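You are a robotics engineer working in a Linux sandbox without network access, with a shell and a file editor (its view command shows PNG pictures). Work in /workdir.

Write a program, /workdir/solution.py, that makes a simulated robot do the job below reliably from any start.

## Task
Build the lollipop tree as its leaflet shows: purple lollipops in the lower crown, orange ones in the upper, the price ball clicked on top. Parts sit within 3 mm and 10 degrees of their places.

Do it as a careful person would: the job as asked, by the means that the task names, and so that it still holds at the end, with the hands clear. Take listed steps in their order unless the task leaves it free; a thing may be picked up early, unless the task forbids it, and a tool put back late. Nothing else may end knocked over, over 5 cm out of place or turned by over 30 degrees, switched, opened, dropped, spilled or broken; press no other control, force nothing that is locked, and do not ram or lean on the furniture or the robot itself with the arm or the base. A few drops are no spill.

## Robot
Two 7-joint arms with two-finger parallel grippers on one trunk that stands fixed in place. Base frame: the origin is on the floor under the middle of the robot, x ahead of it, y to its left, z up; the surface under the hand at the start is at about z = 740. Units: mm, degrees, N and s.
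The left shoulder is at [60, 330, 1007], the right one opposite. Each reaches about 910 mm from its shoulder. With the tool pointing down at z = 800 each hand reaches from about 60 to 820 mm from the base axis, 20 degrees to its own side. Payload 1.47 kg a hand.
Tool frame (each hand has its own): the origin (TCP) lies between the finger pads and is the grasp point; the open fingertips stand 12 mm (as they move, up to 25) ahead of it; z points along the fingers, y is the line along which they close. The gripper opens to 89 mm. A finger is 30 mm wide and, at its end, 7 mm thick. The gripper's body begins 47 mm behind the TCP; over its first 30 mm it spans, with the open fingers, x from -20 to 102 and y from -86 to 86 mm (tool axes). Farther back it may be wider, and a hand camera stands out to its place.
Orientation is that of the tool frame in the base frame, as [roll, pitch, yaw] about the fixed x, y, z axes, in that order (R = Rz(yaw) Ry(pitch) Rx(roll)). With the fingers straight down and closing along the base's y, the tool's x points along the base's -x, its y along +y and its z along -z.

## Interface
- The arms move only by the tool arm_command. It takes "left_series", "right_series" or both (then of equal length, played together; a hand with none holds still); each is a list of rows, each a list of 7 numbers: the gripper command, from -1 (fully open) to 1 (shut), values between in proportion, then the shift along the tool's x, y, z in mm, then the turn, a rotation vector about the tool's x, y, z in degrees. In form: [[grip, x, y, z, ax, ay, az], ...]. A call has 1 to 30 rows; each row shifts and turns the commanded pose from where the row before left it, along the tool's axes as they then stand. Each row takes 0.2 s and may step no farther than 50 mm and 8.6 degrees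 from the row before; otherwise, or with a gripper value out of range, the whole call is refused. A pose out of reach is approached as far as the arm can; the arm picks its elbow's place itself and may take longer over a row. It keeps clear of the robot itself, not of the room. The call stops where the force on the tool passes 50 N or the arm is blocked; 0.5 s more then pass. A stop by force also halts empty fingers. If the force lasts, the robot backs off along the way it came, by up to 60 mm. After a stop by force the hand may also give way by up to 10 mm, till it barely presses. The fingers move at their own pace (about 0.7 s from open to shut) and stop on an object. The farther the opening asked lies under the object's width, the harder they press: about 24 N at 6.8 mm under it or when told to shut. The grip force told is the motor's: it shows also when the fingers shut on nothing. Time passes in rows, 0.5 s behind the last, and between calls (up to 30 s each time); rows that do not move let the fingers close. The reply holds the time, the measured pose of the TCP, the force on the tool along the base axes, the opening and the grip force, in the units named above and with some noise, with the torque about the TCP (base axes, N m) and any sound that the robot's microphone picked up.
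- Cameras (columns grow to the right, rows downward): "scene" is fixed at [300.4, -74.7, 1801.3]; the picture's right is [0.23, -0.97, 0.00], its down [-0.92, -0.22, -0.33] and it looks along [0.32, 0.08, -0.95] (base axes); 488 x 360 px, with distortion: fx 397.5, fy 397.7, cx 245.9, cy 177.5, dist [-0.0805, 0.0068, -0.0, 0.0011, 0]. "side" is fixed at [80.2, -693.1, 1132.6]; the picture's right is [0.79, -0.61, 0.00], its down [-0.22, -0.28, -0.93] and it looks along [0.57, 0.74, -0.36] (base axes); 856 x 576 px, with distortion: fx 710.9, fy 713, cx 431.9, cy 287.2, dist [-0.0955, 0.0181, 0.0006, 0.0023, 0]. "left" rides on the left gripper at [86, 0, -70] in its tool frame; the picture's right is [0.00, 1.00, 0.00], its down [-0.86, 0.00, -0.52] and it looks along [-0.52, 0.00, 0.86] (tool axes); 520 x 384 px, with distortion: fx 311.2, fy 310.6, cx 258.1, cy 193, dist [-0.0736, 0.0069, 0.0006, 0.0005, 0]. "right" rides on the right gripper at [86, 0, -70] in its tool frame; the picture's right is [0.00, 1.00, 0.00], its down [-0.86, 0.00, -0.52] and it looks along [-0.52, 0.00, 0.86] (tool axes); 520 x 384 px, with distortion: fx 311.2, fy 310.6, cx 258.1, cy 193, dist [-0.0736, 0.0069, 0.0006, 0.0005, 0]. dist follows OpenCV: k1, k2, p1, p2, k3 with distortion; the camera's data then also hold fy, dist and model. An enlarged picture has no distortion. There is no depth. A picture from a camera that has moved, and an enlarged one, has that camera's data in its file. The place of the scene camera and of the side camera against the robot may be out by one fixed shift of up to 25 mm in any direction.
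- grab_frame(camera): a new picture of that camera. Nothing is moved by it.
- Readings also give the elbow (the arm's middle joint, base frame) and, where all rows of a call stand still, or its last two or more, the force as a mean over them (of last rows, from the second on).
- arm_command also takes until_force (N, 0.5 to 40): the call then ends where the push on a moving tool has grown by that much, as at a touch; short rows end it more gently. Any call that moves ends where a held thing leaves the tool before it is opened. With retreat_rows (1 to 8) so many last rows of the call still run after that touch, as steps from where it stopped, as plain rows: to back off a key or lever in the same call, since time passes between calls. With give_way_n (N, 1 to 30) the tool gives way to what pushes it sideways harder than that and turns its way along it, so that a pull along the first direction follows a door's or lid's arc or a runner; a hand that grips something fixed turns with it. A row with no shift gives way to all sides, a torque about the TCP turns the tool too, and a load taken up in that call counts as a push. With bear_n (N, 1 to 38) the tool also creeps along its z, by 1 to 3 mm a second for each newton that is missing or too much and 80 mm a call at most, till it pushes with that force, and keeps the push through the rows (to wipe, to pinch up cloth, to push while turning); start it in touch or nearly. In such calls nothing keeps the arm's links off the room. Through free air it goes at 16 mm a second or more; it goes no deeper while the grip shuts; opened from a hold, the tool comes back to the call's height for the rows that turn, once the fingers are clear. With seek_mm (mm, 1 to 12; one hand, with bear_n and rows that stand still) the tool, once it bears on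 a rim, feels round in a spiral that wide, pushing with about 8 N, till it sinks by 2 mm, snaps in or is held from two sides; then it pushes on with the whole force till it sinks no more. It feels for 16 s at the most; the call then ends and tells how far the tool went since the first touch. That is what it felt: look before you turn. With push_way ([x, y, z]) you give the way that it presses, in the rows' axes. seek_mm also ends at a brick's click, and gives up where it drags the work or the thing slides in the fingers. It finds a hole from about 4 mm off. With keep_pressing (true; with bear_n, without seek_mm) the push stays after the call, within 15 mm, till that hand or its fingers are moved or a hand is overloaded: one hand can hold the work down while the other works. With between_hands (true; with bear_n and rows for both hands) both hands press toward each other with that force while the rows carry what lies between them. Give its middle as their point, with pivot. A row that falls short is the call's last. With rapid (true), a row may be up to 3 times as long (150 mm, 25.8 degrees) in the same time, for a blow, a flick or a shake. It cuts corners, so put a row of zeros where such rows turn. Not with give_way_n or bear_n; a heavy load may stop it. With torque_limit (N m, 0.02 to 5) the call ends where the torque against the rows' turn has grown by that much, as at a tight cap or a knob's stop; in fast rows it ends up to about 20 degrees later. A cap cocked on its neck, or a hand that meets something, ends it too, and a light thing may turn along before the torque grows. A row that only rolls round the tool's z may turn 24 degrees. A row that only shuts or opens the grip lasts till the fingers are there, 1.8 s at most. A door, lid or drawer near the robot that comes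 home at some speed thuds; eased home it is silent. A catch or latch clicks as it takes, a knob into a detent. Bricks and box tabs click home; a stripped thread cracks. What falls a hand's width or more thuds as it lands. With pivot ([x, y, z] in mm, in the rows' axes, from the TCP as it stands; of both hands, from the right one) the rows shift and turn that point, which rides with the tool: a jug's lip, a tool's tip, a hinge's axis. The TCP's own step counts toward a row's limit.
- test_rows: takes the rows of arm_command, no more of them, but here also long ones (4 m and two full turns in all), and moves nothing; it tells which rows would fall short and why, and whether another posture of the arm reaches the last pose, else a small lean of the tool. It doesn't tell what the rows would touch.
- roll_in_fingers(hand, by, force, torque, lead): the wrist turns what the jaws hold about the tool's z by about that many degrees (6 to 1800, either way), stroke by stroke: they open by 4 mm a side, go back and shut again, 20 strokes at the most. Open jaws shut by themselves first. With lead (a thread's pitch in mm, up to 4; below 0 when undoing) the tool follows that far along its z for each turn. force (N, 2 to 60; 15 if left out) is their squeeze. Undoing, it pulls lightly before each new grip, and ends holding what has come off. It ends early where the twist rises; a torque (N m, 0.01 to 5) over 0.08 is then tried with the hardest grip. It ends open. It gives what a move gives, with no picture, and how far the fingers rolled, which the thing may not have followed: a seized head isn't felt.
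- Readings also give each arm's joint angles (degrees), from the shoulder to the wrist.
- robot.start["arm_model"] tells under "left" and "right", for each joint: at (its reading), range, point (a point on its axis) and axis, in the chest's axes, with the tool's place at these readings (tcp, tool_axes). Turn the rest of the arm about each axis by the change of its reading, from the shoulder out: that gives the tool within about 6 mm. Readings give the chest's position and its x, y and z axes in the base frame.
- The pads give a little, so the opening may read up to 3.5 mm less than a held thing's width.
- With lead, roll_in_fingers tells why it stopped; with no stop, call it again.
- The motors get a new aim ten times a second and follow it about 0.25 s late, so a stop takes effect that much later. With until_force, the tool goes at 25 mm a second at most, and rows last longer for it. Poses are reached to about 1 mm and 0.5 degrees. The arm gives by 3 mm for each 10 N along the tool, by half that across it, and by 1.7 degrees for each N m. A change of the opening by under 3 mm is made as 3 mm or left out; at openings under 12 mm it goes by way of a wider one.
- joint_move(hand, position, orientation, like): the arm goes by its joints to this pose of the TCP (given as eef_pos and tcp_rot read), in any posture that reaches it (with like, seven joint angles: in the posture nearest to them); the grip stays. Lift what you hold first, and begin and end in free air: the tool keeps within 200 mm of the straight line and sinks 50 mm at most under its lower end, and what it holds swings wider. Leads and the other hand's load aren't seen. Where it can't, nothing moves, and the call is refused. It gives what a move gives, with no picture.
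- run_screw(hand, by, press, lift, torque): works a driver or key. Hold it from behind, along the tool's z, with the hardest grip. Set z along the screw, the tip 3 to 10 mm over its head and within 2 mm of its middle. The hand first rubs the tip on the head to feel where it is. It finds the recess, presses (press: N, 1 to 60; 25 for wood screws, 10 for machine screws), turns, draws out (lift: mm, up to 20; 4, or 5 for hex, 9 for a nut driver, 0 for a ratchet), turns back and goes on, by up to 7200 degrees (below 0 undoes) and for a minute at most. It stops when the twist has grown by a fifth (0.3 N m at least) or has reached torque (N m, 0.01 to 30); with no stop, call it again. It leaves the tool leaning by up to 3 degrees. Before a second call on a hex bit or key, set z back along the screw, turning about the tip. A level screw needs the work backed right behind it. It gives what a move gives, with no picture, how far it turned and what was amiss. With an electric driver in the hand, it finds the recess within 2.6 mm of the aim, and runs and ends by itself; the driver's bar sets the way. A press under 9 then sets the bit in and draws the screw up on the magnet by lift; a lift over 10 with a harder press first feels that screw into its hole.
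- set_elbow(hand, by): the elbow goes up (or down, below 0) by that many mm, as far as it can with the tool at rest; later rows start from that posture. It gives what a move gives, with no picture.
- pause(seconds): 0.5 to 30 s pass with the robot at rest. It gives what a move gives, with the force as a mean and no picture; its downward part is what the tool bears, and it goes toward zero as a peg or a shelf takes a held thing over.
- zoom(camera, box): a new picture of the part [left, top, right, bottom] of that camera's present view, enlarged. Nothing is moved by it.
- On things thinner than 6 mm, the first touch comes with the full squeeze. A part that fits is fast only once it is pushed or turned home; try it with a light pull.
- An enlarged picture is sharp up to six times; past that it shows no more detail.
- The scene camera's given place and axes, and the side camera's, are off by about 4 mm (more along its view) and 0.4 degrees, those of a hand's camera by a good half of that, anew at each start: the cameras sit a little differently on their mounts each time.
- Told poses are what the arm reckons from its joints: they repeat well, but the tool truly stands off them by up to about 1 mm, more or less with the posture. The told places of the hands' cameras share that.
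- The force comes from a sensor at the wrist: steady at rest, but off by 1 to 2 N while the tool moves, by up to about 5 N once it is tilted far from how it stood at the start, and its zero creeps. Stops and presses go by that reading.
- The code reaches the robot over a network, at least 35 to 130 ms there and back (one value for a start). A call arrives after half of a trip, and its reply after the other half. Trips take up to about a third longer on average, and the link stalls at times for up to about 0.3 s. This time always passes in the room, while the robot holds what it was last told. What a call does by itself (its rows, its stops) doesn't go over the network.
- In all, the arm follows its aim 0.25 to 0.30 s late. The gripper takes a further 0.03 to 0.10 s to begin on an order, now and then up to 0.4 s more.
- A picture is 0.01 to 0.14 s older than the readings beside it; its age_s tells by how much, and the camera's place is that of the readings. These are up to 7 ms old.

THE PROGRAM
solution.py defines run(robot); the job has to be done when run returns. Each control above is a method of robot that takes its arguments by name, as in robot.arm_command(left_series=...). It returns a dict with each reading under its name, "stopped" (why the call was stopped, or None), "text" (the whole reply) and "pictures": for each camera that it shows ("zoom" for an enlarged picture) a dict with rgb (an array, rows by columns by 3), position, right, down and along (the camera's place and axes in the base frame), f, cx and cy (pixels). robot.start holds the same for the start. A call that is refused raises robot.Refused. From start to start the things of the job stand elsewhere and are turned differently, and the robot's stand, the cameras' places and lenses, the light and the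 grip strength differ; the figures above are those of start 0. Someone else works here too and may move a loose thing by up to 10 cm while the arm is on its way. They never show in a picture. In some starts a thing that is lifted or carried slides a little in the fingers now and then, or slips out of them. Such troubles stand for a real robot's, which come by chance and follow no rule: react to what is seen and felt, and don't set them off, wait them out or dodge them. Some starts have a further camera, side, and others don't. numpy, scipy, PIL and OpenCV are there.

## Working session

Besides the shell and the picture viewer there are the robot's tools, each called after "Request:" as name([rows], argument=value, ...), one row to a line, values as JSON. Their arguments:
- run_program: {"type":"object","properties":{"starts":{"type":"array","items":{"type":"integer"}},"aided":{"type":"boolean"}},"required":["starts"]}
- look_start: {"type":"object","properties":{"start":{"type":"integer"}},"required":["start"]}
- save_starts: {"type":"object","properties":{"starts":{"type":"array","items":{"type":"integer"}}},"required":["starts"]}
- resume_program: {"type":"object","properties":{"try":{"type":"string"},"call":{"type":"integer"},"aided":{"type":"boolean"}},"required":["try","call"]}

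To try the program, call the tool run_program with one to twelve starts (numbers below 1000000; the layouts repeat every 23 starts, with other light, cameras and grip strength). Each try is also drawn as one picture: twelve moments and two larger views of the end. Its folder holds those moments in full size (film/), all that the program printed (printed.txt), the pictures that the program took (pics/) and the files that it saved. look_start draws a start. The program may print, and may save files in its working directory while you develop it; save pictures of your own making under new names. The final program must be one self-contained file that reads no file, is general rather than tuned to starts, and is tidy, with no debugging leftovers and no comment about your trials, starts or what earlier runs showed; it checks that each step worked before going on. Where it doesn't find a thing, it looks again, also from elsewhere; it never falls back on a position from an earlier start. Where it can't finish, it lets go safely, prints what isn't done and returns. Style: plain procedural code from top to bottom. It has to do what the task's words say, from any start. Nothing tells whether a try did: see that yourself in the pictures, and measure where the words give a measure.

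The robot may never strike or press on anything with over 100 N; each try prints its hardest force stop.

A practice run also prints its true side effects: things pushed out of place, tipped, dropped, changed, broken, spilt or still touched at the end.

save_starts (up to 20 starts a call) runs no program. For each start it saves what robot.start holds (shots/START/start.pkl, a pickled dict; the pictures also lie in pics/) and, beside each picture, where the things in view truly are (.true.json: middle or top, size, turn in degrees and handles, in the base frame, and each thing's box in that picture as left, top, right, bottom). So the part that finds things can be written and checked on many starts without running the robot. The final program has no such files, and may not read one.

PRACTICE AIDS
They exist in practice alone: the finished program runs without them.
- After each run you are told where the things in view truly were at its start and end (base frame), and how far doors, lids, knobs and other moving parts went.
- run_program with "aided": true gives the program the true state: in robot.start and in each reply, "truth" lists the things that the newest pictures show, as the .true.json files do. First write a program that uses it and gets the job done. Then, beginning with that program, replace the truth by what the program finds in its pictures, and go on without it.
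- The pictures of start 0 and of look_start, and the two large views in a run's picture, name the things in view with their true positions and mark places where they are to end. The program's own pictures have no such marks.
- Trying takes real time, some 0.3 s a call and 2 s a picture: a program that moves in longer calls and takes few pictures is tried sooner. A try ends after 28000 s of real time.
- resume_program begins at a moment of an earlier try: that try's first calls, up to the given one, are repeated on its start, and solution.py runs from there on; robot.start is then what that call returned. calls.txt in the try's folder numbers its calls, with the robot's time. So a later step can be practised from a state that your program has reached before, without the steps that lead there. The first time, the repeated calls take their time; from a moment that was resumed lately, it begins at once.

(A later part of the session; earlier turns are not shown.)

View /workdir/pics/m_scene.png

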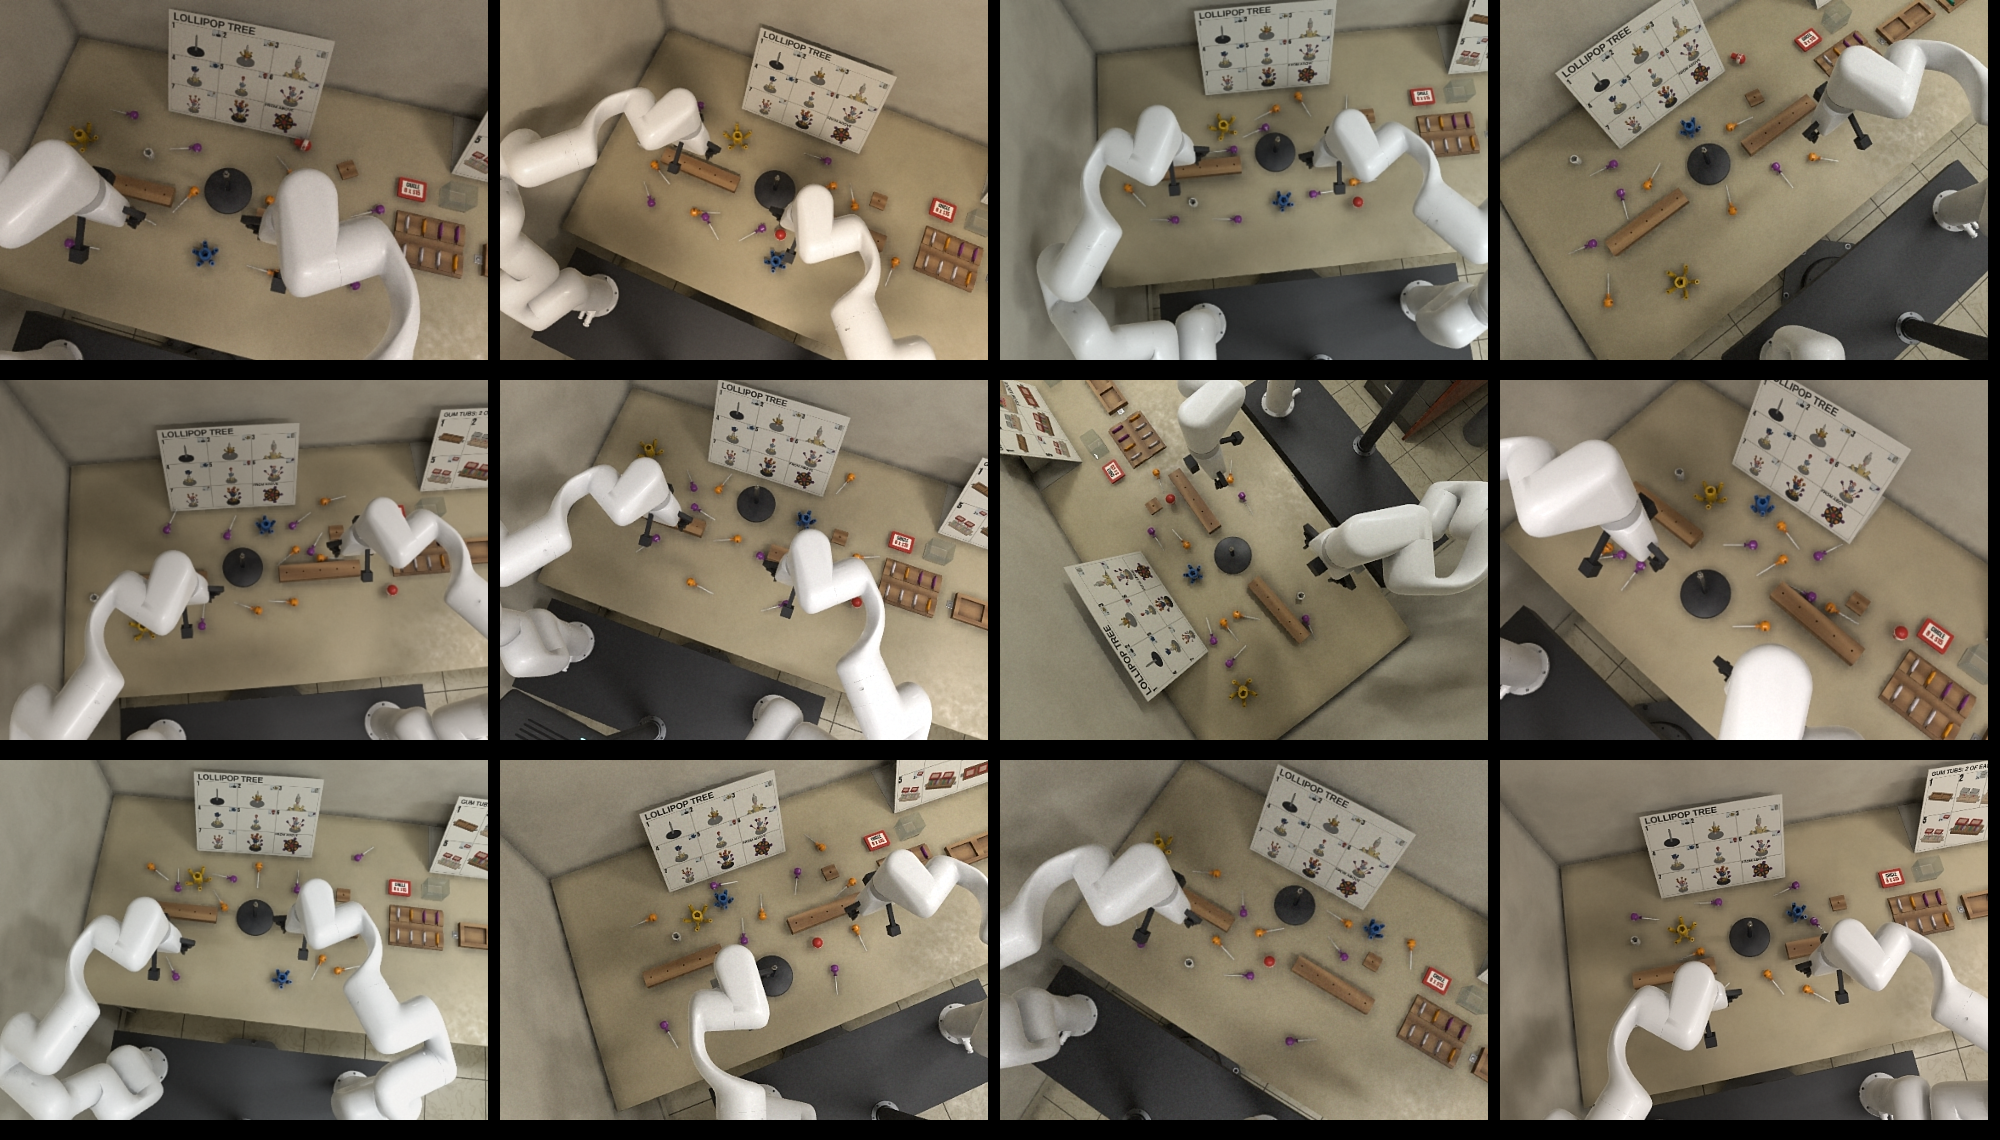

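```bash
cd /workdir; cat > solution.py <<'EOF'
import numpy as np
def run(robot):
    print(robot.start.get('truth'))
    for cam,box in [('side',[430,80,720,300]),('side',[470,100,590,190]),('side',[560,110,690,200]),('side',[450,150,580,260]),('side',[540,170,680,310]),('side',[490,200,570,280]),('side',[545,225,625,305]),
                    ('side',[340,190,480,330]),('side',[240,290,330,360]),('side',[260,195,330,245]),('side',[570,285,630,335]),('side',[600,390,720,450]),('right',[380,20,470,110]),('left',[240,120,340,170])]:
        r=robot.zoom(camera=cam,box=box)
        p=r['pictures']['zoom']
        print({a:(b if a!='rgb' else b.shape) for a,b in p.items()})
    print(r['text']); print(r.keys())
    print([m for m in dir(robot) if not m.startswith('_')])
EOF
```

```text
(no output)
```

Request:
run_program(starts=[0], aided=true)

```text
start 0: the program ran to its end; ended at 1 s after 14 calls; force stops 0; side effects: none; picture: runs/002_start0/film.png
truly, at the start (base frame, mm): black tree stand middle [599.0, 36.0, 817.0], turned -172.0 degrees; wide crown middle [650.0, 480.0, 761.0], turned -82.0 degrees; lollipop middle [692.0, 186.0, 748.0], turned 14.0 degrees; lollipop middle [759.0, 397.0, 748.0], turned -3.0 degrees; lollipop middle [357.0, 375.0, 748.0], turned -176.0 degrees; lollipop middle [451.0, -316.0, 748.0], turned -41.0 degrees; lollipop middle [626.0, -347.0, 748.0], turned 26.0 degrees; narrow crown middle [412.0, 51.0, 761.0], turned -91.0 degrees; lollipop middle [470.0, 247.0, 748.0], turned -12.0 degrees; lollipop middle [544.0, 143.0, 748.0], turned 58.0 degrees; lollipop middle [701.0, -107.0, 748.0], turned -42.0 degrees; lollipop middle [411.0, -107.0, 748.0], turned -4.0 degrees; lollipop middle [585.0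, -113.0, 748.0], turned 161.0 degrees; white spacer middle [647.0, 278.0, 755.0], turned 32.0 degrees; red price ball middle [779.0, -138.0, 757.0], turned 167.0 degrees; wooden lollipop rack middle [540.0, -185.0, 756.0], turned -90.0 degrees
truly, at the end (base frame, mm): black tree stand middle [599.0, 36.0, 817.0], turned -172.0 degrees; wide crown middle [650.0, 480.0, 761.0], turned -82.0 degrees; lollipop middle [692.0, 186.0, 748.0], turned 14.0 degrees; lollipop middle [759.0, 397.0, 748.0], turned -3.0 degrees; lollipop middle [357.0, 375.0, 748.0], turned -176.0 degrees; lollipop middle [451.0, -316.0, 748.0], turned -41.0 degrees; lollipop middle [626.0, -347.0, 748.0], turned 26.0 degrees; narrow crown middle [412.0, 51.0, 761.0], turned -91.0 degrees; lollipop middle [470.0, 247.0, 748.0], turned -12.0 degrees; lollipop middle [544.0, 143.0, 748.0], turned 58.0 degrees; lollipop middle [701.0, -107.0, 748.0], turned -42.0 degrees; lollipop middle [411.0, -107.0, 748.0], turned -4.0 degrees; lollipop middle [585.0, -113.0, 748.0], turned 161.0 degrees; white spacer middle [647.0, 278.0, 755.0], turned 32.0 degrees; red price ball middle [779.0, -138.0, 757.0], turned 167.0 degrees; wooden lollipop rack middle [540.0, -185.0, 756.0], turned -90.0 degrees
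575, 856, 3)}
{'position': array([  80.2, -693.1, 1132.6]), 'right': array([ 0.7939, -0.6081,  0.    ]), 'down': array([-0.2164, -0.2825, -0.9345]), 'along': array([ 0.5683,  0.7419, -0.3559]), 'f': 5098.2, 'cx': -277.7, 'cy': 626.5, 'age_s': 0.077, 'rgb': (575, 856, 3)}
{'position': array([  80.2, -693.1, 1132.6]), 'right': array([ 0.7939, -0.6081,  0.    ]), 'down': array([-0.2164, -0.2825, -0.9345]), 'along': array([ 0.5683,  0.7419, -0.3559]), 'f': 5092.6, 'cx': -673.4, 'cy': 447.1, 'age_s': 0.044, 'rgb': (575, 856, 3)}
{'position': array([  80.2, -693.1, 1132.6]), 'right': array([ 0.7939, -0.6081,  0.    ]), 'down': array([-0.2164, -0.2825, -0.9345]), 'along': array([ 0.5683,  0.7419, -0.3559]), 'f': 2917.2, 'cx': 518.5, 'cy': 399.2, 'age_s': 0.067, 'rgb': (575, 856, 3)}
{'position': array([  80.2, -693.1, 1132.6]), 'right': array([ 0.7939, -0.6081,  0.    ]), 'down': array([-0.2164, -0.2825, -0.9345]), 'along': array([ 0.5683,  0.7419, -0.3559]), 'f': 5799.0, 'cx': 1635.1, 'cy': -22.5, 'age_s': 0.08, 'rgb': (575, 856, 3)}
{'position': array([  80.2, -693.1, 1132.6]), 'right': array([ 0.7939, -0.6081,  0.    ]), 'down': array([-0.2164, -0.2825, -0.9345]), 'along': array([ 0.5683,  0.7419, -0.3559]), 'f': 8079.2, 'cx': 1994.8, 'cy': 1054.2, 'age_s': 0.104, 'rgb': (575, 856, 3)}
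{'position': array([  80.2, -693.1, 1132.6]), 'right': array([ 0.7939, -0.6081,  0.    ]), 'down': array([-0.2164, -0.2825, -0.9345]), 'along': array([ 0.5683,  0.7419, -0.3559]), 'f': 8148.3, 'cx': -1507.2, 'cy': 25.5, 'age_s': 0.061, 'rgb': (575, 856, 3)}
{'position': array([  80.2, -693.1, 1132.6]), 'right': array([ 0.7939, -0.6081,  0.    ]), 'down': array([-0.2164, -0.2825, -0.9345]), 'along': array([ 0.5683,  0.7419, -0.3559]), 'f': 4904.8, 'cx': -1166.1, 'cy': -638.1, 'age_s': 0.104, 'rgb': (575, 856, 3)}
{'position': array([ 359.4, -126.1, 1121.9]), 'right': array([-0.0017,  1.    ,  0.001 ]), 'down': array([0.8558, 0.0009, 0.5172]), 'along': array([ 0.5172,  0.0016, -0.8559]), 'f': 1201.1, 'cx': -413.7, 'cy': 711.7, 'age_s': 0.029, 'rgb': (385, 520, 3)}
{'position': array([ 325.2,  212.6, 1108.2]), 'right': array([1.1e-03, 1.0e+00, 8.0e-04]), 'down': array([ 0.856 , -0.0014,  0.5171]), 'along': array([ 0.5171,  0.    , -0.856 ]), 'f': 1604.3, 'cx': 93.7, 'cy': 442.5, 'age_s': 0.028, 'rgb': (385, 520, 3)}
5.16 times; it has an f, cx and cy of its own
dict_keys(['stopped', 'text', '5.16 times; it has an f, cx and cy of its own', 'truth', 'pictures'])
['Refused', 'start']
```

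```bash
cd /workdir; ls -R runs/002_start0 | head -70; head -c 1500 runs/002_start0/printed.txt; cat > mont.py <<'EOF'
import sys,glob
from PIL import Image, ImageDraw
def mont(files,out,cols=3,w=None):
    ims=[Image.open(f).convert('RGB') for f in files]
    if w: ims=[i.resize((w,int(i.height*w/i.width)),Image.LANCZOS) for i in ims]
    W=max(i.width for i in ims);H=max(i.height for i in ims)
    rows=(len(ims)+cols-1)//cols
    M=Image.new('RGB',(W*cols,H*rows))
    for k,i in enumerate(ims):
        M.paste(i,((k%cols)*W,(k//cols)*H))
        ImageDraw.Draw(M).text(((k%cols)*W+3,(k//cols)*H+3),files[k].split('/')[-1],fill=(0,255,0))
    M.save(out)
if __name__=='__main__':
    mont(sys.argv[4:],sys.argv[1],int(sys.argv[2]),int(sys.argv[3]) or None)
EOF
F=($(ls runs/002_start0/pics/*zoom*.png)); python3 mont.py pics/a.png 2 0 ${F[@]:1:6}; python3 mont.py pics/b.png 3 600 ${F[@]:7:7}
```

```text
runs/002_start0:
calls.txt
film
film.png
pics
printed.txt
solution.py

runs/002_start0/film:
00_0s.png
01_0s.png
02_0s.png
03_0s.png
04_0s.png
05_0s.png
06_1s.png
07_1s.png
08_1s.png
09_1s.png
10_1s.png
11_1s.png

runs/002_start0/pics:
000_left.json
000_left.png
000_right.json
000_right.png
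000_scene.json
000_scene.png
000_side.json
000_side.png
001_zoom.json
001_zoom.png
002_zoom.json
002_zoom.png
003_zoom.json
003_zoom.png
004_zoom.json
004_zoom.png
005_zoom.json
005_zoom.png
006_zoom.json
006_zoom.png
007_zoom.json
007_zoom.png
008_zoom.json
008_zoom.png
009_zoom.json
009_zoom.png
010_zoom.json
010_zoom.png
011_zoom.json
011_zoom.png
012_zoom.json
012_zoom.png
013_zoom.json
013_zoom.png
014_zoom.json
014_zoom.png
[{'name': 'black tree stand', 'centre': [599.0, 36.0, 817.0], 'size': [132.0, 132.0, 154.0], 'yaw': -172.0, 'tilt': 0, 'foot_top_z': [740.0, 894.0]}, {'name': 'wide crown', 'centre': [650.0, 480.0, 761.0], 'size': [92.0, 95.0, 42.0], 'yaw': -82.0, 'tilt': 0, 'foot_top_z': [740.0, 782.0]}, {'name': 'lollipop', 'centre': [692.0, 186.0, 748.0], 'size': [25.0, 24.0, 95.0], 'yaw': 14.0, 'tilt': 83, 'foot_top_z': [730.0, 766.0]}, {'name': 'lollipop', 'centre': [759.0, 397.0, 748.0], 'size': [25.0, 24.0, 95.0], 'yaw': -3.0, 'tilt': 83, 'foot_top_z': [730.0, 766.0]}, {'name': 'lollipop', 'centre': [357.0, 375.0, 748.0], 'size': [25.0, 24.0, 95.0], 'yaw': -176.0, 'tilt': 83, 'foot_top_z': [730.0, 766.0]}, {'name': 'lollipop', 'centre': [451.0, -316.0, 748.0], 'size': [25.0, 24.0, 95.0], 'yaw': -41.0, 'tilt': 83, 'foot_top_z': [730.0, 766.0]}, {'name': 'lollipop', 'centre': [626.0, -347.0, 748.0], 'size': [25.0, 24.0, 95.0], 'yaw': 26.0, 'tilt': 83, 'foot_top_z': [730.0, 766.0]}, {'name': 'narrow crown', 'centre': [412.0, 51.0, 761.0], 'size': [65.0, 68.0, 42.0], 'yaw': -91.0, 'tilt': 0, 'foot_top_z': [740.0, 782.0]}, {'name': 'lollipop', 'centre': [470.0, 247.0, 748.0], 'size': [25.0, 24.0, 95.0], 'yaw': -12.0, 'tilt': 83, 'foot_top_z': [730.0, 766.0]}, {'name': 'lollipop', 'centre': [544.0, 143.0, 748.0], 'size': [25.0, 24.0, 95.0], 'yaw': 58.0, 'tilt':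 83, 'foot_top_z': [730.0, 766.0]}, {'name': 'lollipop', 'centre': [701.0, -107.0, 748.0], 'size': [25.0, 24.0, 95.0], 'yaw': -42.0, 
```

View /workdir/pics/a.png

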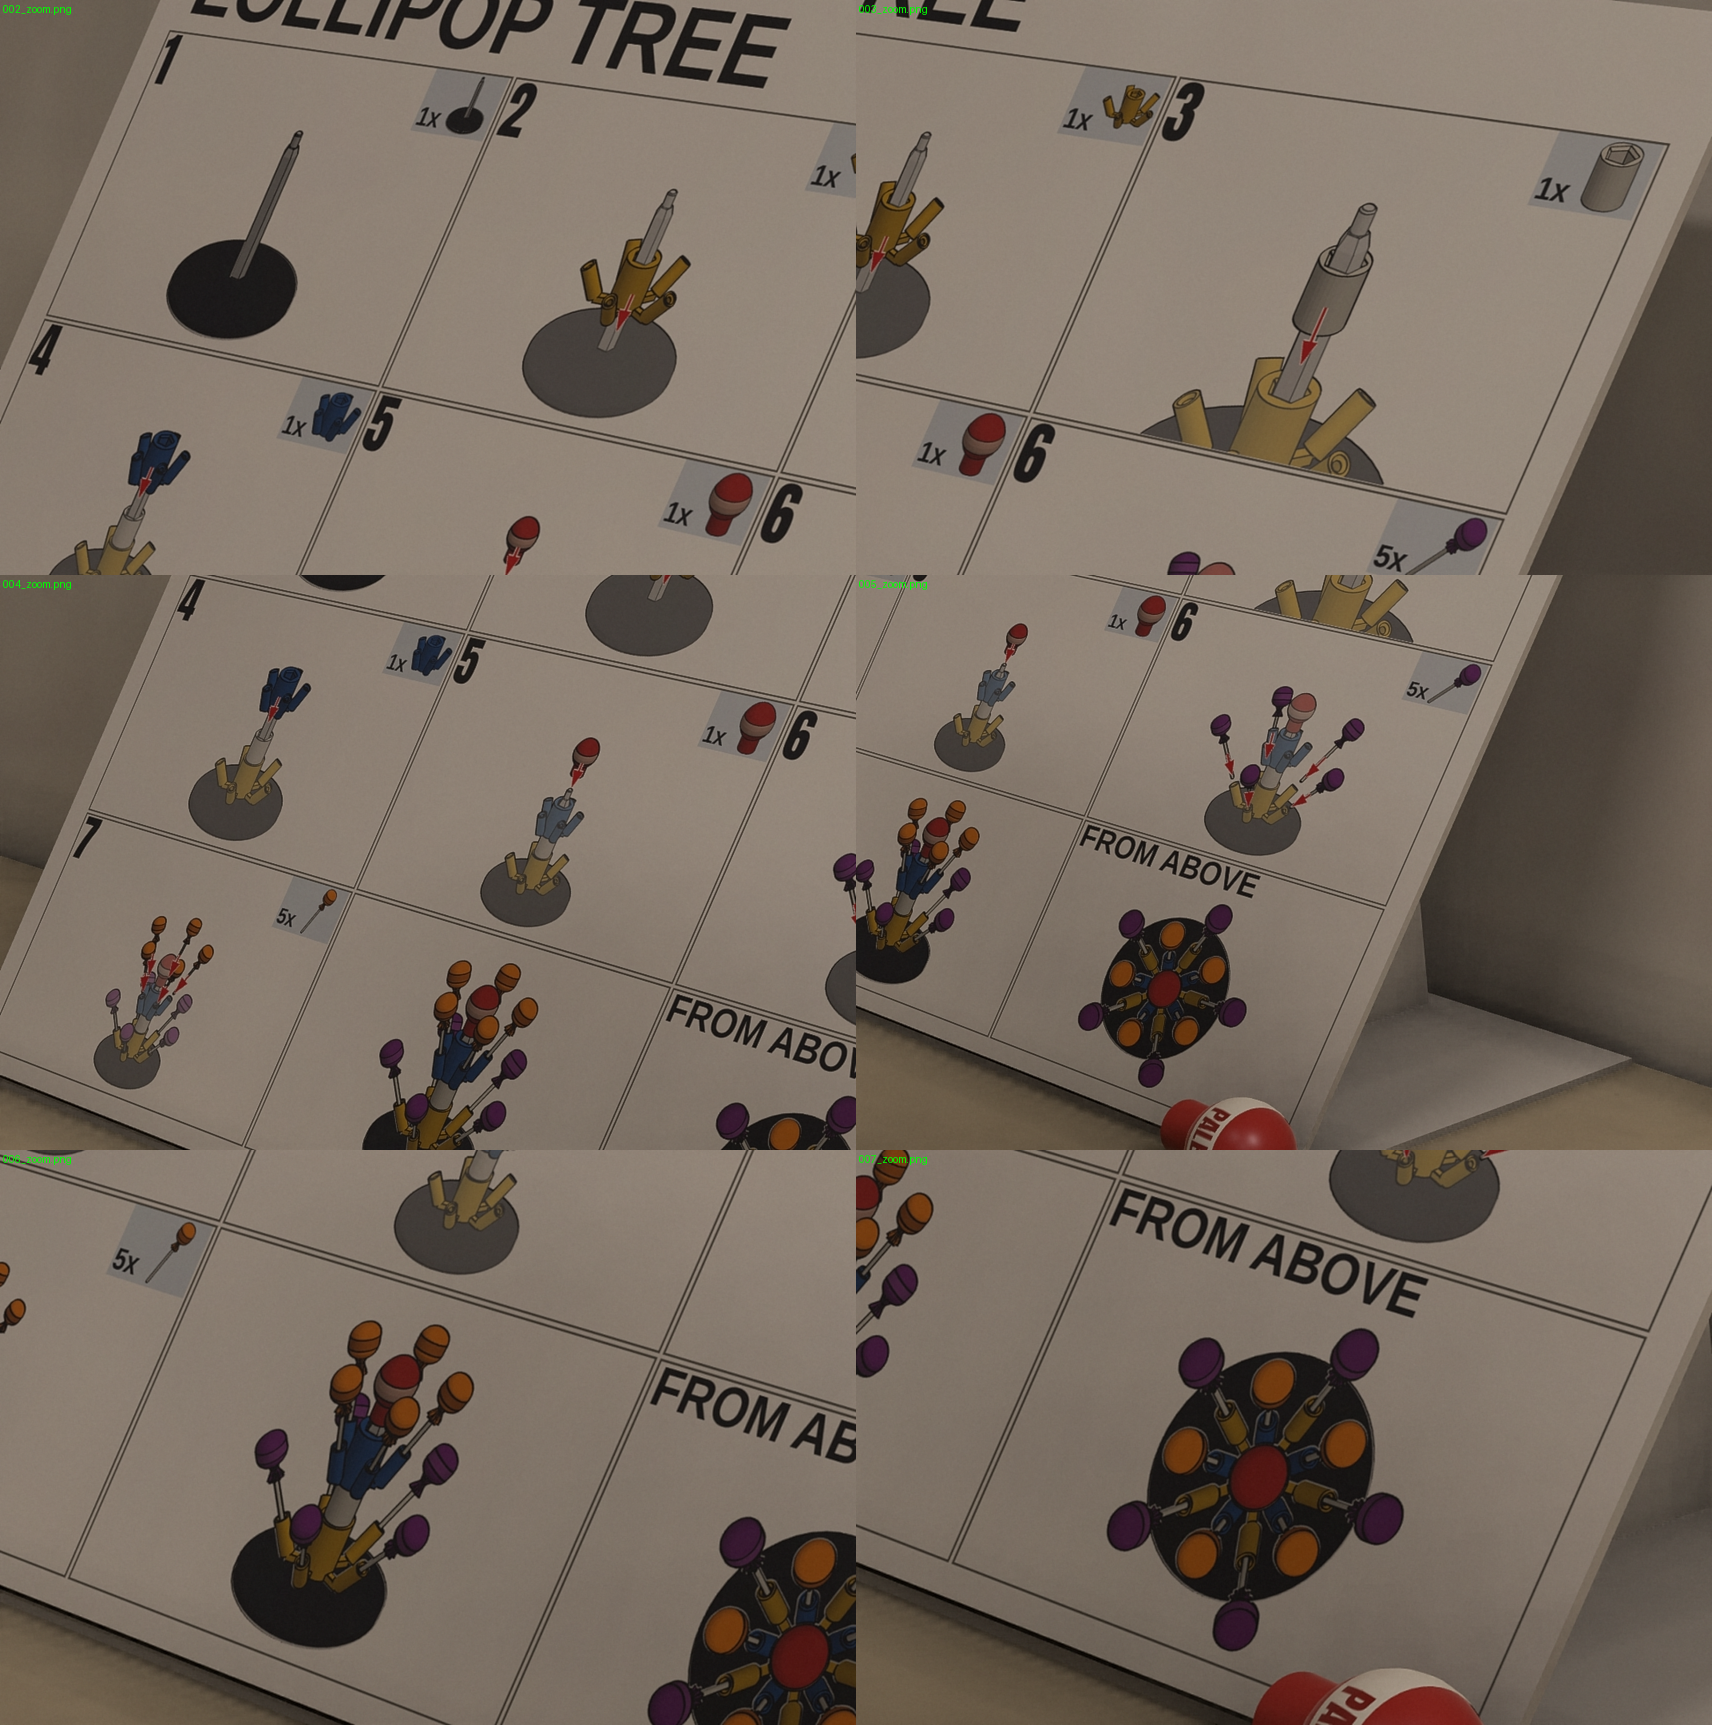

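View /workdir/pics/b.png

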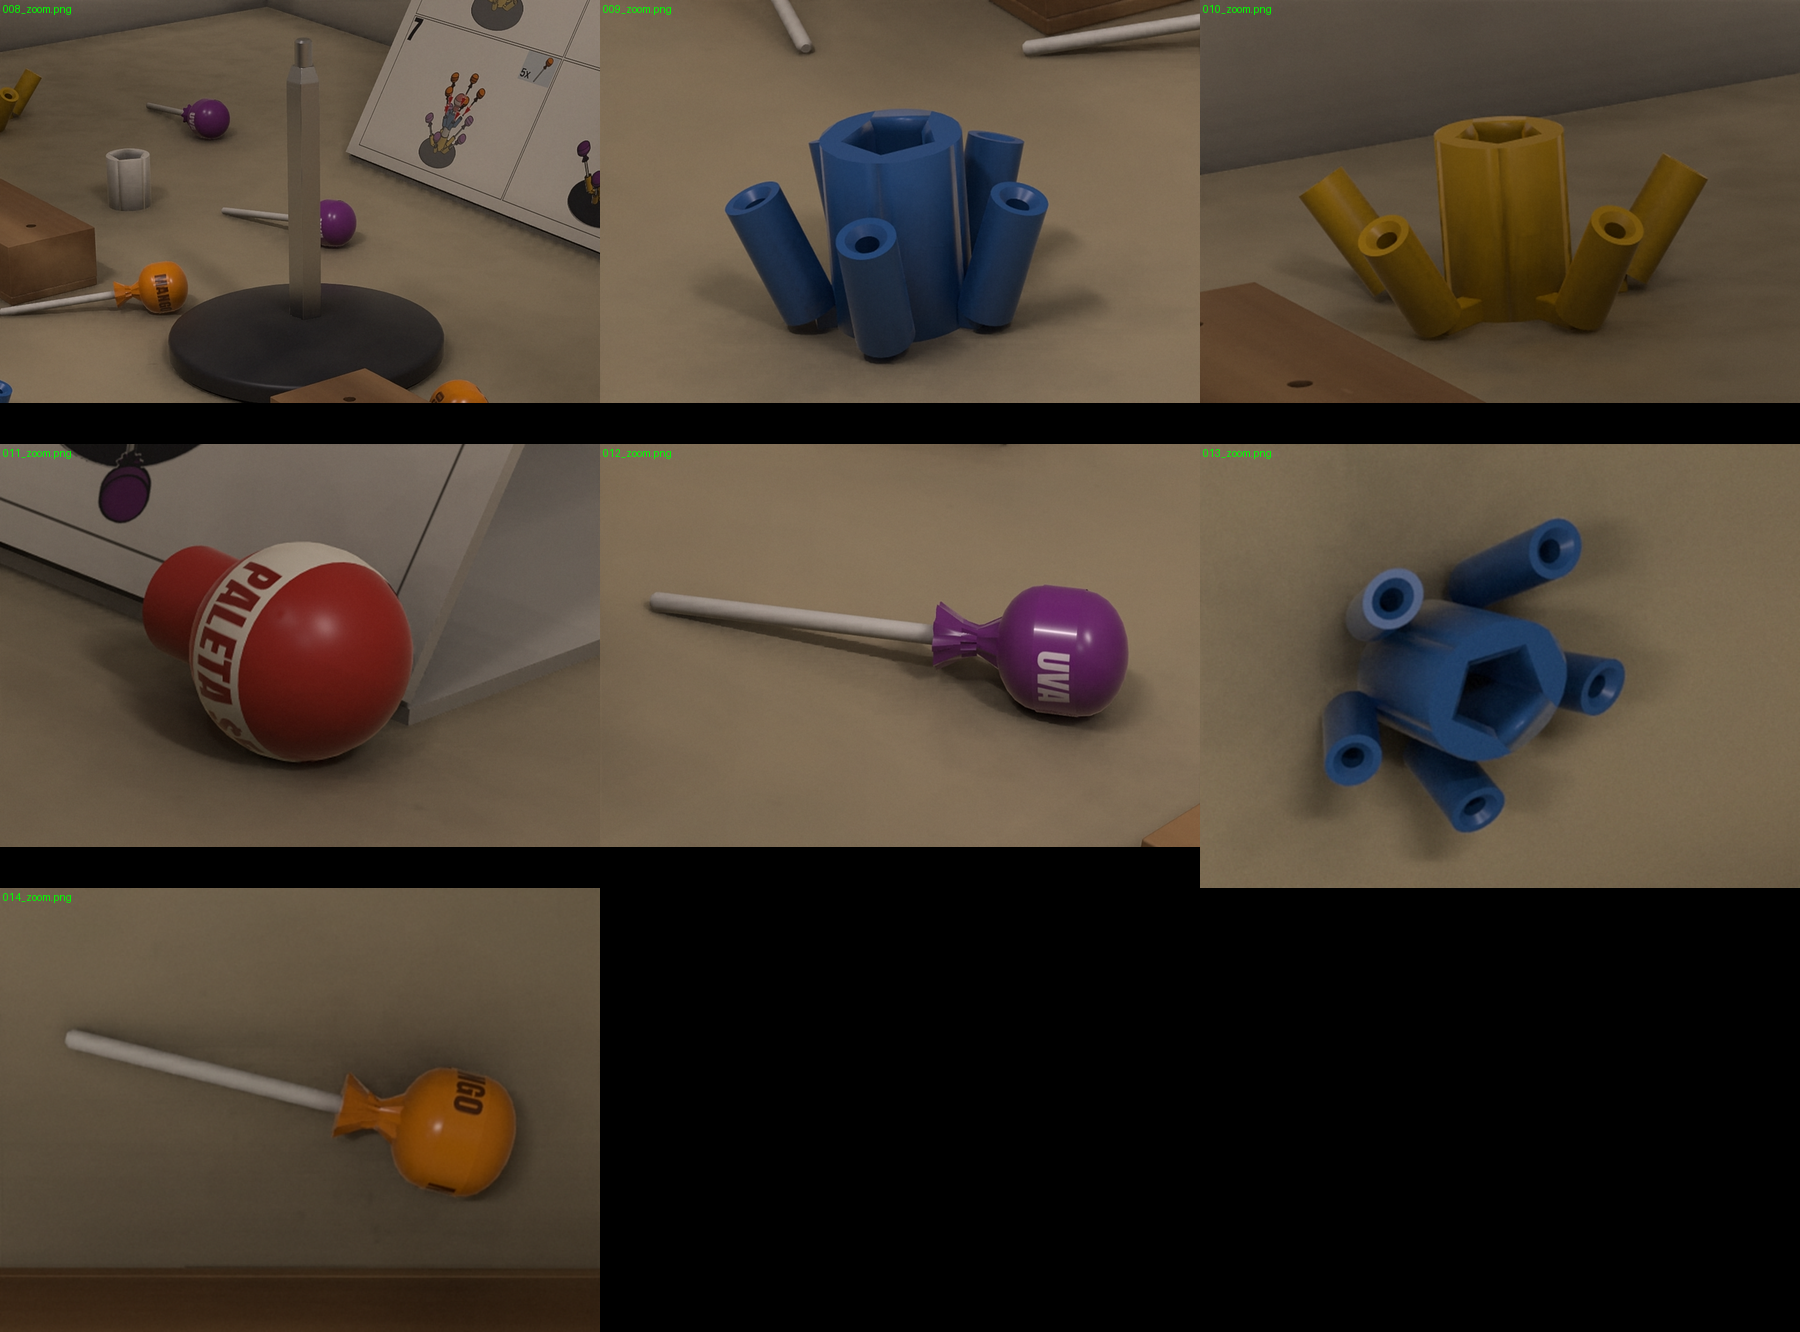

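```bash
mkdir -p /workdir/dev; cd /workdir; cat > dev/lib0.py <<'EOF'
import numpy as np, time, pickle, os
from scipy.spatial.transform import Rotation as Rot
def unit(v):
    v=np.asarray(v,float); return v/np.linalg.norm(v)
def pose(R,p):
    T=np.eye(4);T[:3,:3]=R;T[:3,3]=p;return T
def tool(r,h):
    return pose(Rot.from_euler('xyz',r[h+'_tcp_rot'],degrees=True).as_matrix(),r[h+'_eef_pos'])
def zx(z,x):
    z=unit(z);x=unit(np.asarray(x,float)-z*np.dot(x,z));return np.c_[x,np.cross(z,x),z]
def rows_to(A,B,g,step=45,turn=8):
    rv=Rot.from_matrix(A[:3,:3].T@B[:3,:3]).as_rotvec()
    d=B[:3,3]-A[:3,3]
    n=int(max(1,np.ceil(np.linalg.norm(d)/step),np.ceil(np.degrees(np.linalg.norm(rv))/turn)))
    out=[]
    for i in range(n):
        R=A[:3,:3]@Rot.from_rotvec(rv*i/n).as_matrix()
        out.append([float(g),*map(float,R.T@d/n),*map(float,np.degrees(rv)/n)])
    return out
S={}
def go(robot,h,B,g=-1,step=45,**kw):
    rows=rows_to(tool(S['r'],h),B,g,step)
    for i in range(0,len(rows),30):
        t=time.time()
        r=robot.arm_command(**{h+'_series':rows[i:i+30]},**kw);S['r']={**S['r'],**r}
    T=tool(r,h)
    print('go',h,len(rows),'err',np.round(T[:3,3]-B[:3,3],2),np.round(np.degrees(Rot.from_matrix(B[:3,:3].T@T[:3,:3]).as_rotvec()),2),r['stopped'],r['clock'],round(time.time()-t,1),r[h+'_joint angles'],r[h+'_gripper_width'],list(r['pictures']))
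    return r
def jm(robot,h,B,like=None):
    t=time.time()
    kw={} if like is None else {'like':list(map(float,like))}
    r=robot.joint_move(hand=h,position=list(map(float,B[:3,3])),orientation=list(map(float,Rot.from_matrix(B[:3,:3]).as_euler('xyz',degrees=True))),**kw);S['r']={**S['r'],**r}
    T=tool(r,h)
    print('jm',h,'err',np.round(T[:3,3]-B[:3,3],2),r['stopped'],r['clock'],round(time.time()-t,1),r[h+'_joint angles'])
    return r
def project(c,P):
    P=np.asarray(P,float)-c['position']
    z=P@np.asarray(c['along']);x=P@np.asarray(c['right'])/z;y=P@np.asarray(c['down'])/z
    if 'dist' in c:
        k1,k2,p1,p2,k3=c['dist'];r2=x*x+y*y;k=1+r2*(k1+r2*(k2+r2*k3))
        x,y=x*k+2*p1*x*y+p2*(r2+2*x*x),y*k+p1*(r2+2*y*y)+2*p2*x*y
    return np.stack([c['cx']+c['f']*x,c['cy']+c.get('fy',c['f'])*y],-1)
CAM=pose(np.c_[[0,1,0],[-.856,0,-.517],[-.517,0,.856]],[86,0,-70])
def campose(target,dist,az,el,):
    """tool pose with camera looking at target; el = angle from vertical; camera stands at azimuth az from the target"""
    az,el=np.radians([az,el]);u=np.array([np.cos(az),np.sin(az),0])
    back=u*np.sin(el)+np.array([0,0,np.cos(el)])
    along=-back;down=-u*np.cos(el)+np.array([0,0,np.sin(el)]);right=np.cross(down,along)
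    T=pose(np.c_[right,down,along],np.asarray(target)+dist*back)@np.linalg.inv(CAM)
    T[:3,:3]=Rot.from_matrix(T[:3,:3]).as_matrix();return T
EOF
cat dev/lib0.py > solution.py; cat >> solution.py <<'EOF'
def run(robot):
    S['r']=robot.start
    print(os.getcwd(),os.cpu_count())
    side=robot.start['pictures']['side']
    P=np.array([420,-250,900.]);v=unit(P+[0,0,60]-side['position'])
    z=unit(np.array([0,0,-1])-v*(-v[2]))
    shots=[]
    def snap(name,cam,box=None):
        t=time.time()
        r=robot.zoom(camera=cam,box=[int(b) for b in box]) if box else robot.grab_frame(camera=cam)
        p=list(r['pictures'].values())[0]
        shots.append((name,p,{k:v for k,v in S['r'].items() if k not in('pictures',)}))
        print('snap',name,round(time.time()-t,1),list(r.keys())[:8])
    for nm,x,gs in [('y',np.cross(z,v),[-1,0.45]),('x',-v,[-1,-0.5,0,0.45,1])]:
        for g in gs:
            r=go(robot,'right',pose(zx(z,x),P),g)
            r=robot.arm_command(right_series=[[g,0,0,0,0,0,0]]*3);S['r']=r
            print(g,r['right_gripper_width'],r['right_finger_force'])
            u=project(side,P-z*60)
            snap(f'{nm}{g}','side',[u[0]-190,u[1]-130,u[0]+190,u[1]+130])
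        snap(nm+'full','side')
    print(r['text'])
    print(robot.test_rows(right_series=[[-1,0,0,-100,0,0,0],[-1,-900,0,0,0,0,0]]))
    go(robot,'right',pose(zx([0,0,-1],[-1,0,0]),[420,-250,1000]),-1)
    r=jm(robot,'right',pose(zx([0,0,-1],[-1,0,0]),[250,-500,1050]))
    print(r['text'])
    for nm,tg,d,views in [('stand',[599,36,880],190,[(180,0),(90,0),(180,30),(90,30)]),('narrow',[412,51,765],190,[(180,0),(90,0),(180,30),(90,45)]),('wide',[650,480,765],190,[(180,0),(90,0),(180,30),(200,45)]),('spacer',[647,278,765],190,[(180,0),(180,30)])]:
        T=tool(S['r'],'left');T[2,3]=1000;go(robot,'left',T)
        T=campose(tg,d,*views[0]);T[2,3]=1000;go(robot,'left',T)
        for az,el in views:
            go(robot,'left',campose(tg,d,az,el))
            w={'stand':110,'narrow':100,'wide':130,'spacer':60}[nm]
            snap(f'{nm}_{az}_{el}','left',[258-w,193-w*.738,258+w,193+w*.738])
    pickle.dump(shots,open('shots.pkl','wb'))
EOF
```

```text
(no output)
```

Request:
run_program(starts=[0], aided=true)

```text
start 0: the program ran to its end; ended at 66 s after 62 calls; force stops 0; side effects: none; picture: runs/003_start0/film.png
truly, at the start (base frame, mm): black tree stand middle [599.0, 36.0, 817.0], turned -172.0 degrees; wide crown middle [650.0, 480.0, 761.0], turned -82.0 degrees; lollipop middle [692.0, 186.0, 748.0], turned 14.0 degrees; lollipop middle [759.0, 397.0, 748.0], turned -3.0 degrees; lollipop middle [357.0, 375.0, 748.0], turned -176.0 degrees; lollipop middle [451.0, -316.0, 748.0], turned -41.0 degrees; lollipop middle [626.0, -347.0, 748.0], turned 26.0 degrees; narrow crown middle [412.0, 51.0, 761.0], turned -91.0 degrees; lollipop middle [470.0, 247.0, 748.0], turned -12.0 degrees; lollipop middle [544.0, 143.0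, 748.0], turned 58.0 degrees; lollipop middle [701.0, -107.0, 748.0], turned -42.0 degrees; lollipop middle [411.0, -107.0, 748.0], turned -4.0 degrees; lollipop middle [585.0, -113.0, 748.0], turned 161.0 degrees; white spacer middle [647.0, 278.0, 755.0], turned 32.0 degrees; red price ball middle [779.0, -138.0, 757.0], turned 167.0 degrees; wooden lollipop rack middle [540.0, -185.0, 756.0], turned -90.0 degrees
truly, at the end (base frame, mm): black tree stand middle [599.0, 36.0, 817.0], turned -172.0 degrees; wide crown middle [650.0, 480.0, 761.0], turned -82.0 degrees; lollipop middle [692.0, 186.0, 748.0], turned 14.0 degrees; lollipop middle [759.0, 397.0, 748.0], turned -3.0 degrees; lollipop middle [357.0, 375.0, 748.0], turned -176.0 degrees; lollipop middle [451.0, -316.0, 748.0], turned -41.0 degrees; lollipop middle [626.0, -347.0, 748.0], turned 26.0 degrees; narrow crown middle [412.0, 51.0, 761.0], turned -91.0 degrees; lollipop middle [470.0, 247.0, 748.0], turned -12.0 degrees; lollipop middle [544.0, 143.0, 748.0], turned 58.0 degrees; lollipop middle [701.0, -107.0, 748.0], turned -42.0 degrees; lollipop middle [411.0, -107.0, 748.0], turned -4.0 degrees; lollipop middle [585.0, -113.0, 748.0], turned 161.0 degrees; white spacer middle [647.0, 278.0, 755.0], turned 32.0 degrees; red price ball middle [779.0, -138.0, 757.0], turned 167.0 degrees; wooden lollipop rack middle [540.0, 305.0, 756.0], turned -90.0 degrees
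ow_180_30 0.7 ['stopped', 'text', '2.57 times; it has an f, cx and cy of its own', 'truth', 'pictures']
go left 12 err [-0.6  -3.78  0.49] [ -0.96   1.01 -10.82] None 48.6 1.2 [-47.7, 109.8, 108.7, 134.6, -91.2, 104.2, -175.6] 88.8 []
snap narrow_90_45 0.8 ['stopped', 'text', '2.57 times; it has an f, cx and cy of its own', 'truth', 'pictures']
go left 4 err [ 0.3 -1.5 -0.7] [-0.12  0.3  -0.11] None 50.9 0.9 [-40.1, 91.2, 125.0, 121.8, -71.0, 107.4, -172.6] 88.8 []
go left 12 err [ -78.43 -112.6    -0.5 ] [-3.23 -9.87 22.35] None 54.3 1.4 [-30.4, 78.7, 121.0, 51.3, -91.2, 140.7, -175.3] 88.8 []
go left 5 err [ -75.23 -107.1   141.68] [-3.13 -9.35 20.95] None 55.1 0.6 [-30.1, 78.8, 119.8, 50.0, -91.7, 140.2, -175.4] 88.8 []
snap wide_180_0 0.5 ['stopped', 'text', '1.96 times; it has an f, cx and cy of its own', 'truth', 'pictures']
go left 9 err [-38.3  -67.17 139.18] [ 35.59 -13.18 -60.54] None 56.0 0.4 [-30.7, 79.2, 119.8, 50.6, -91.6, 140.1, -175.2] 88.8 []
snap wide_90_0 0.5 ['stopped', 'text', '1.96 times; it has an f, cx and cy of its own', 'truth', 'pictures']
go left 4 err [-0.8  -9.2   8.44] [-0.26  1.57  1.7 ] stopped in row 4 (left hand): the arm was blocked (forearm on something outside); the commanded pose is now the measured one 57.8 0.8 [-57.0, 99.1, 117.0, 84.5, -101.9, 118.1, -158.9] 88.8 []
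snap wide_180_30 0.6 ['stopped', 'text', '1.96 times; it has an f, cx and cy of its own', 'truth', 'pictures']
go left 4 err [ 19.52 -20.64  10.99] [ 1.59 14.69 20.42] stopped in row 2 (left hand): the arm was blocked; the commanded pose is now the measured one 59.6 0.7 [-57.9, 99.1, 115.0, 88.8, -100.7, 115.7, -153.9] 88.8 []
snap wide_200_45 0.7 ['stopped', 'text', '1.96 times; it has an f, cx and cy of its own', 'truth', 'pictures']
go left 4 err [-0.3  0.4 -0.6] [ 0.2  0.1 -0.1] None 61.1 0.6 [-50.4, 84.6, 123.3, 74.2, -94.0, 124.8, -156.1] 88.8 []
go left 4 err [-23.83  84.5    0.2 ] [ -0.42 -15.23   0.24] None 63.0 0.9 [-14.2, 69.9, 108.0, 21.9, -96.2, 131.0, -169.9] 88.8 []
go left 4 err [-23.83  79.9  140.18] [ -0.22 -14.23   0.26] None 64.0 0.5 [-13.3, 70.7, 107.5, 21.2, -96.1, 131.0, -169.7] 88.8 []
snap spacer_180_0 0.5 ['stopped', 'text', '4.30 times; it has an f, cx and cy of its own', 'truth', 'pictures']
go left 4 err [-0.    0.5   0.04] [-0.2  -0.03 -0.1 ] None 65.8 0.7 [-46.3, 92.1, 106.4, 91.5, -91.1, 107.4, -135.1] 88.8 []
snap spacer_180_30 0.7 ['stopped', 'text', '4.30 times; it has an f, cx and cy of its own', 'truth', 'pictures']
```

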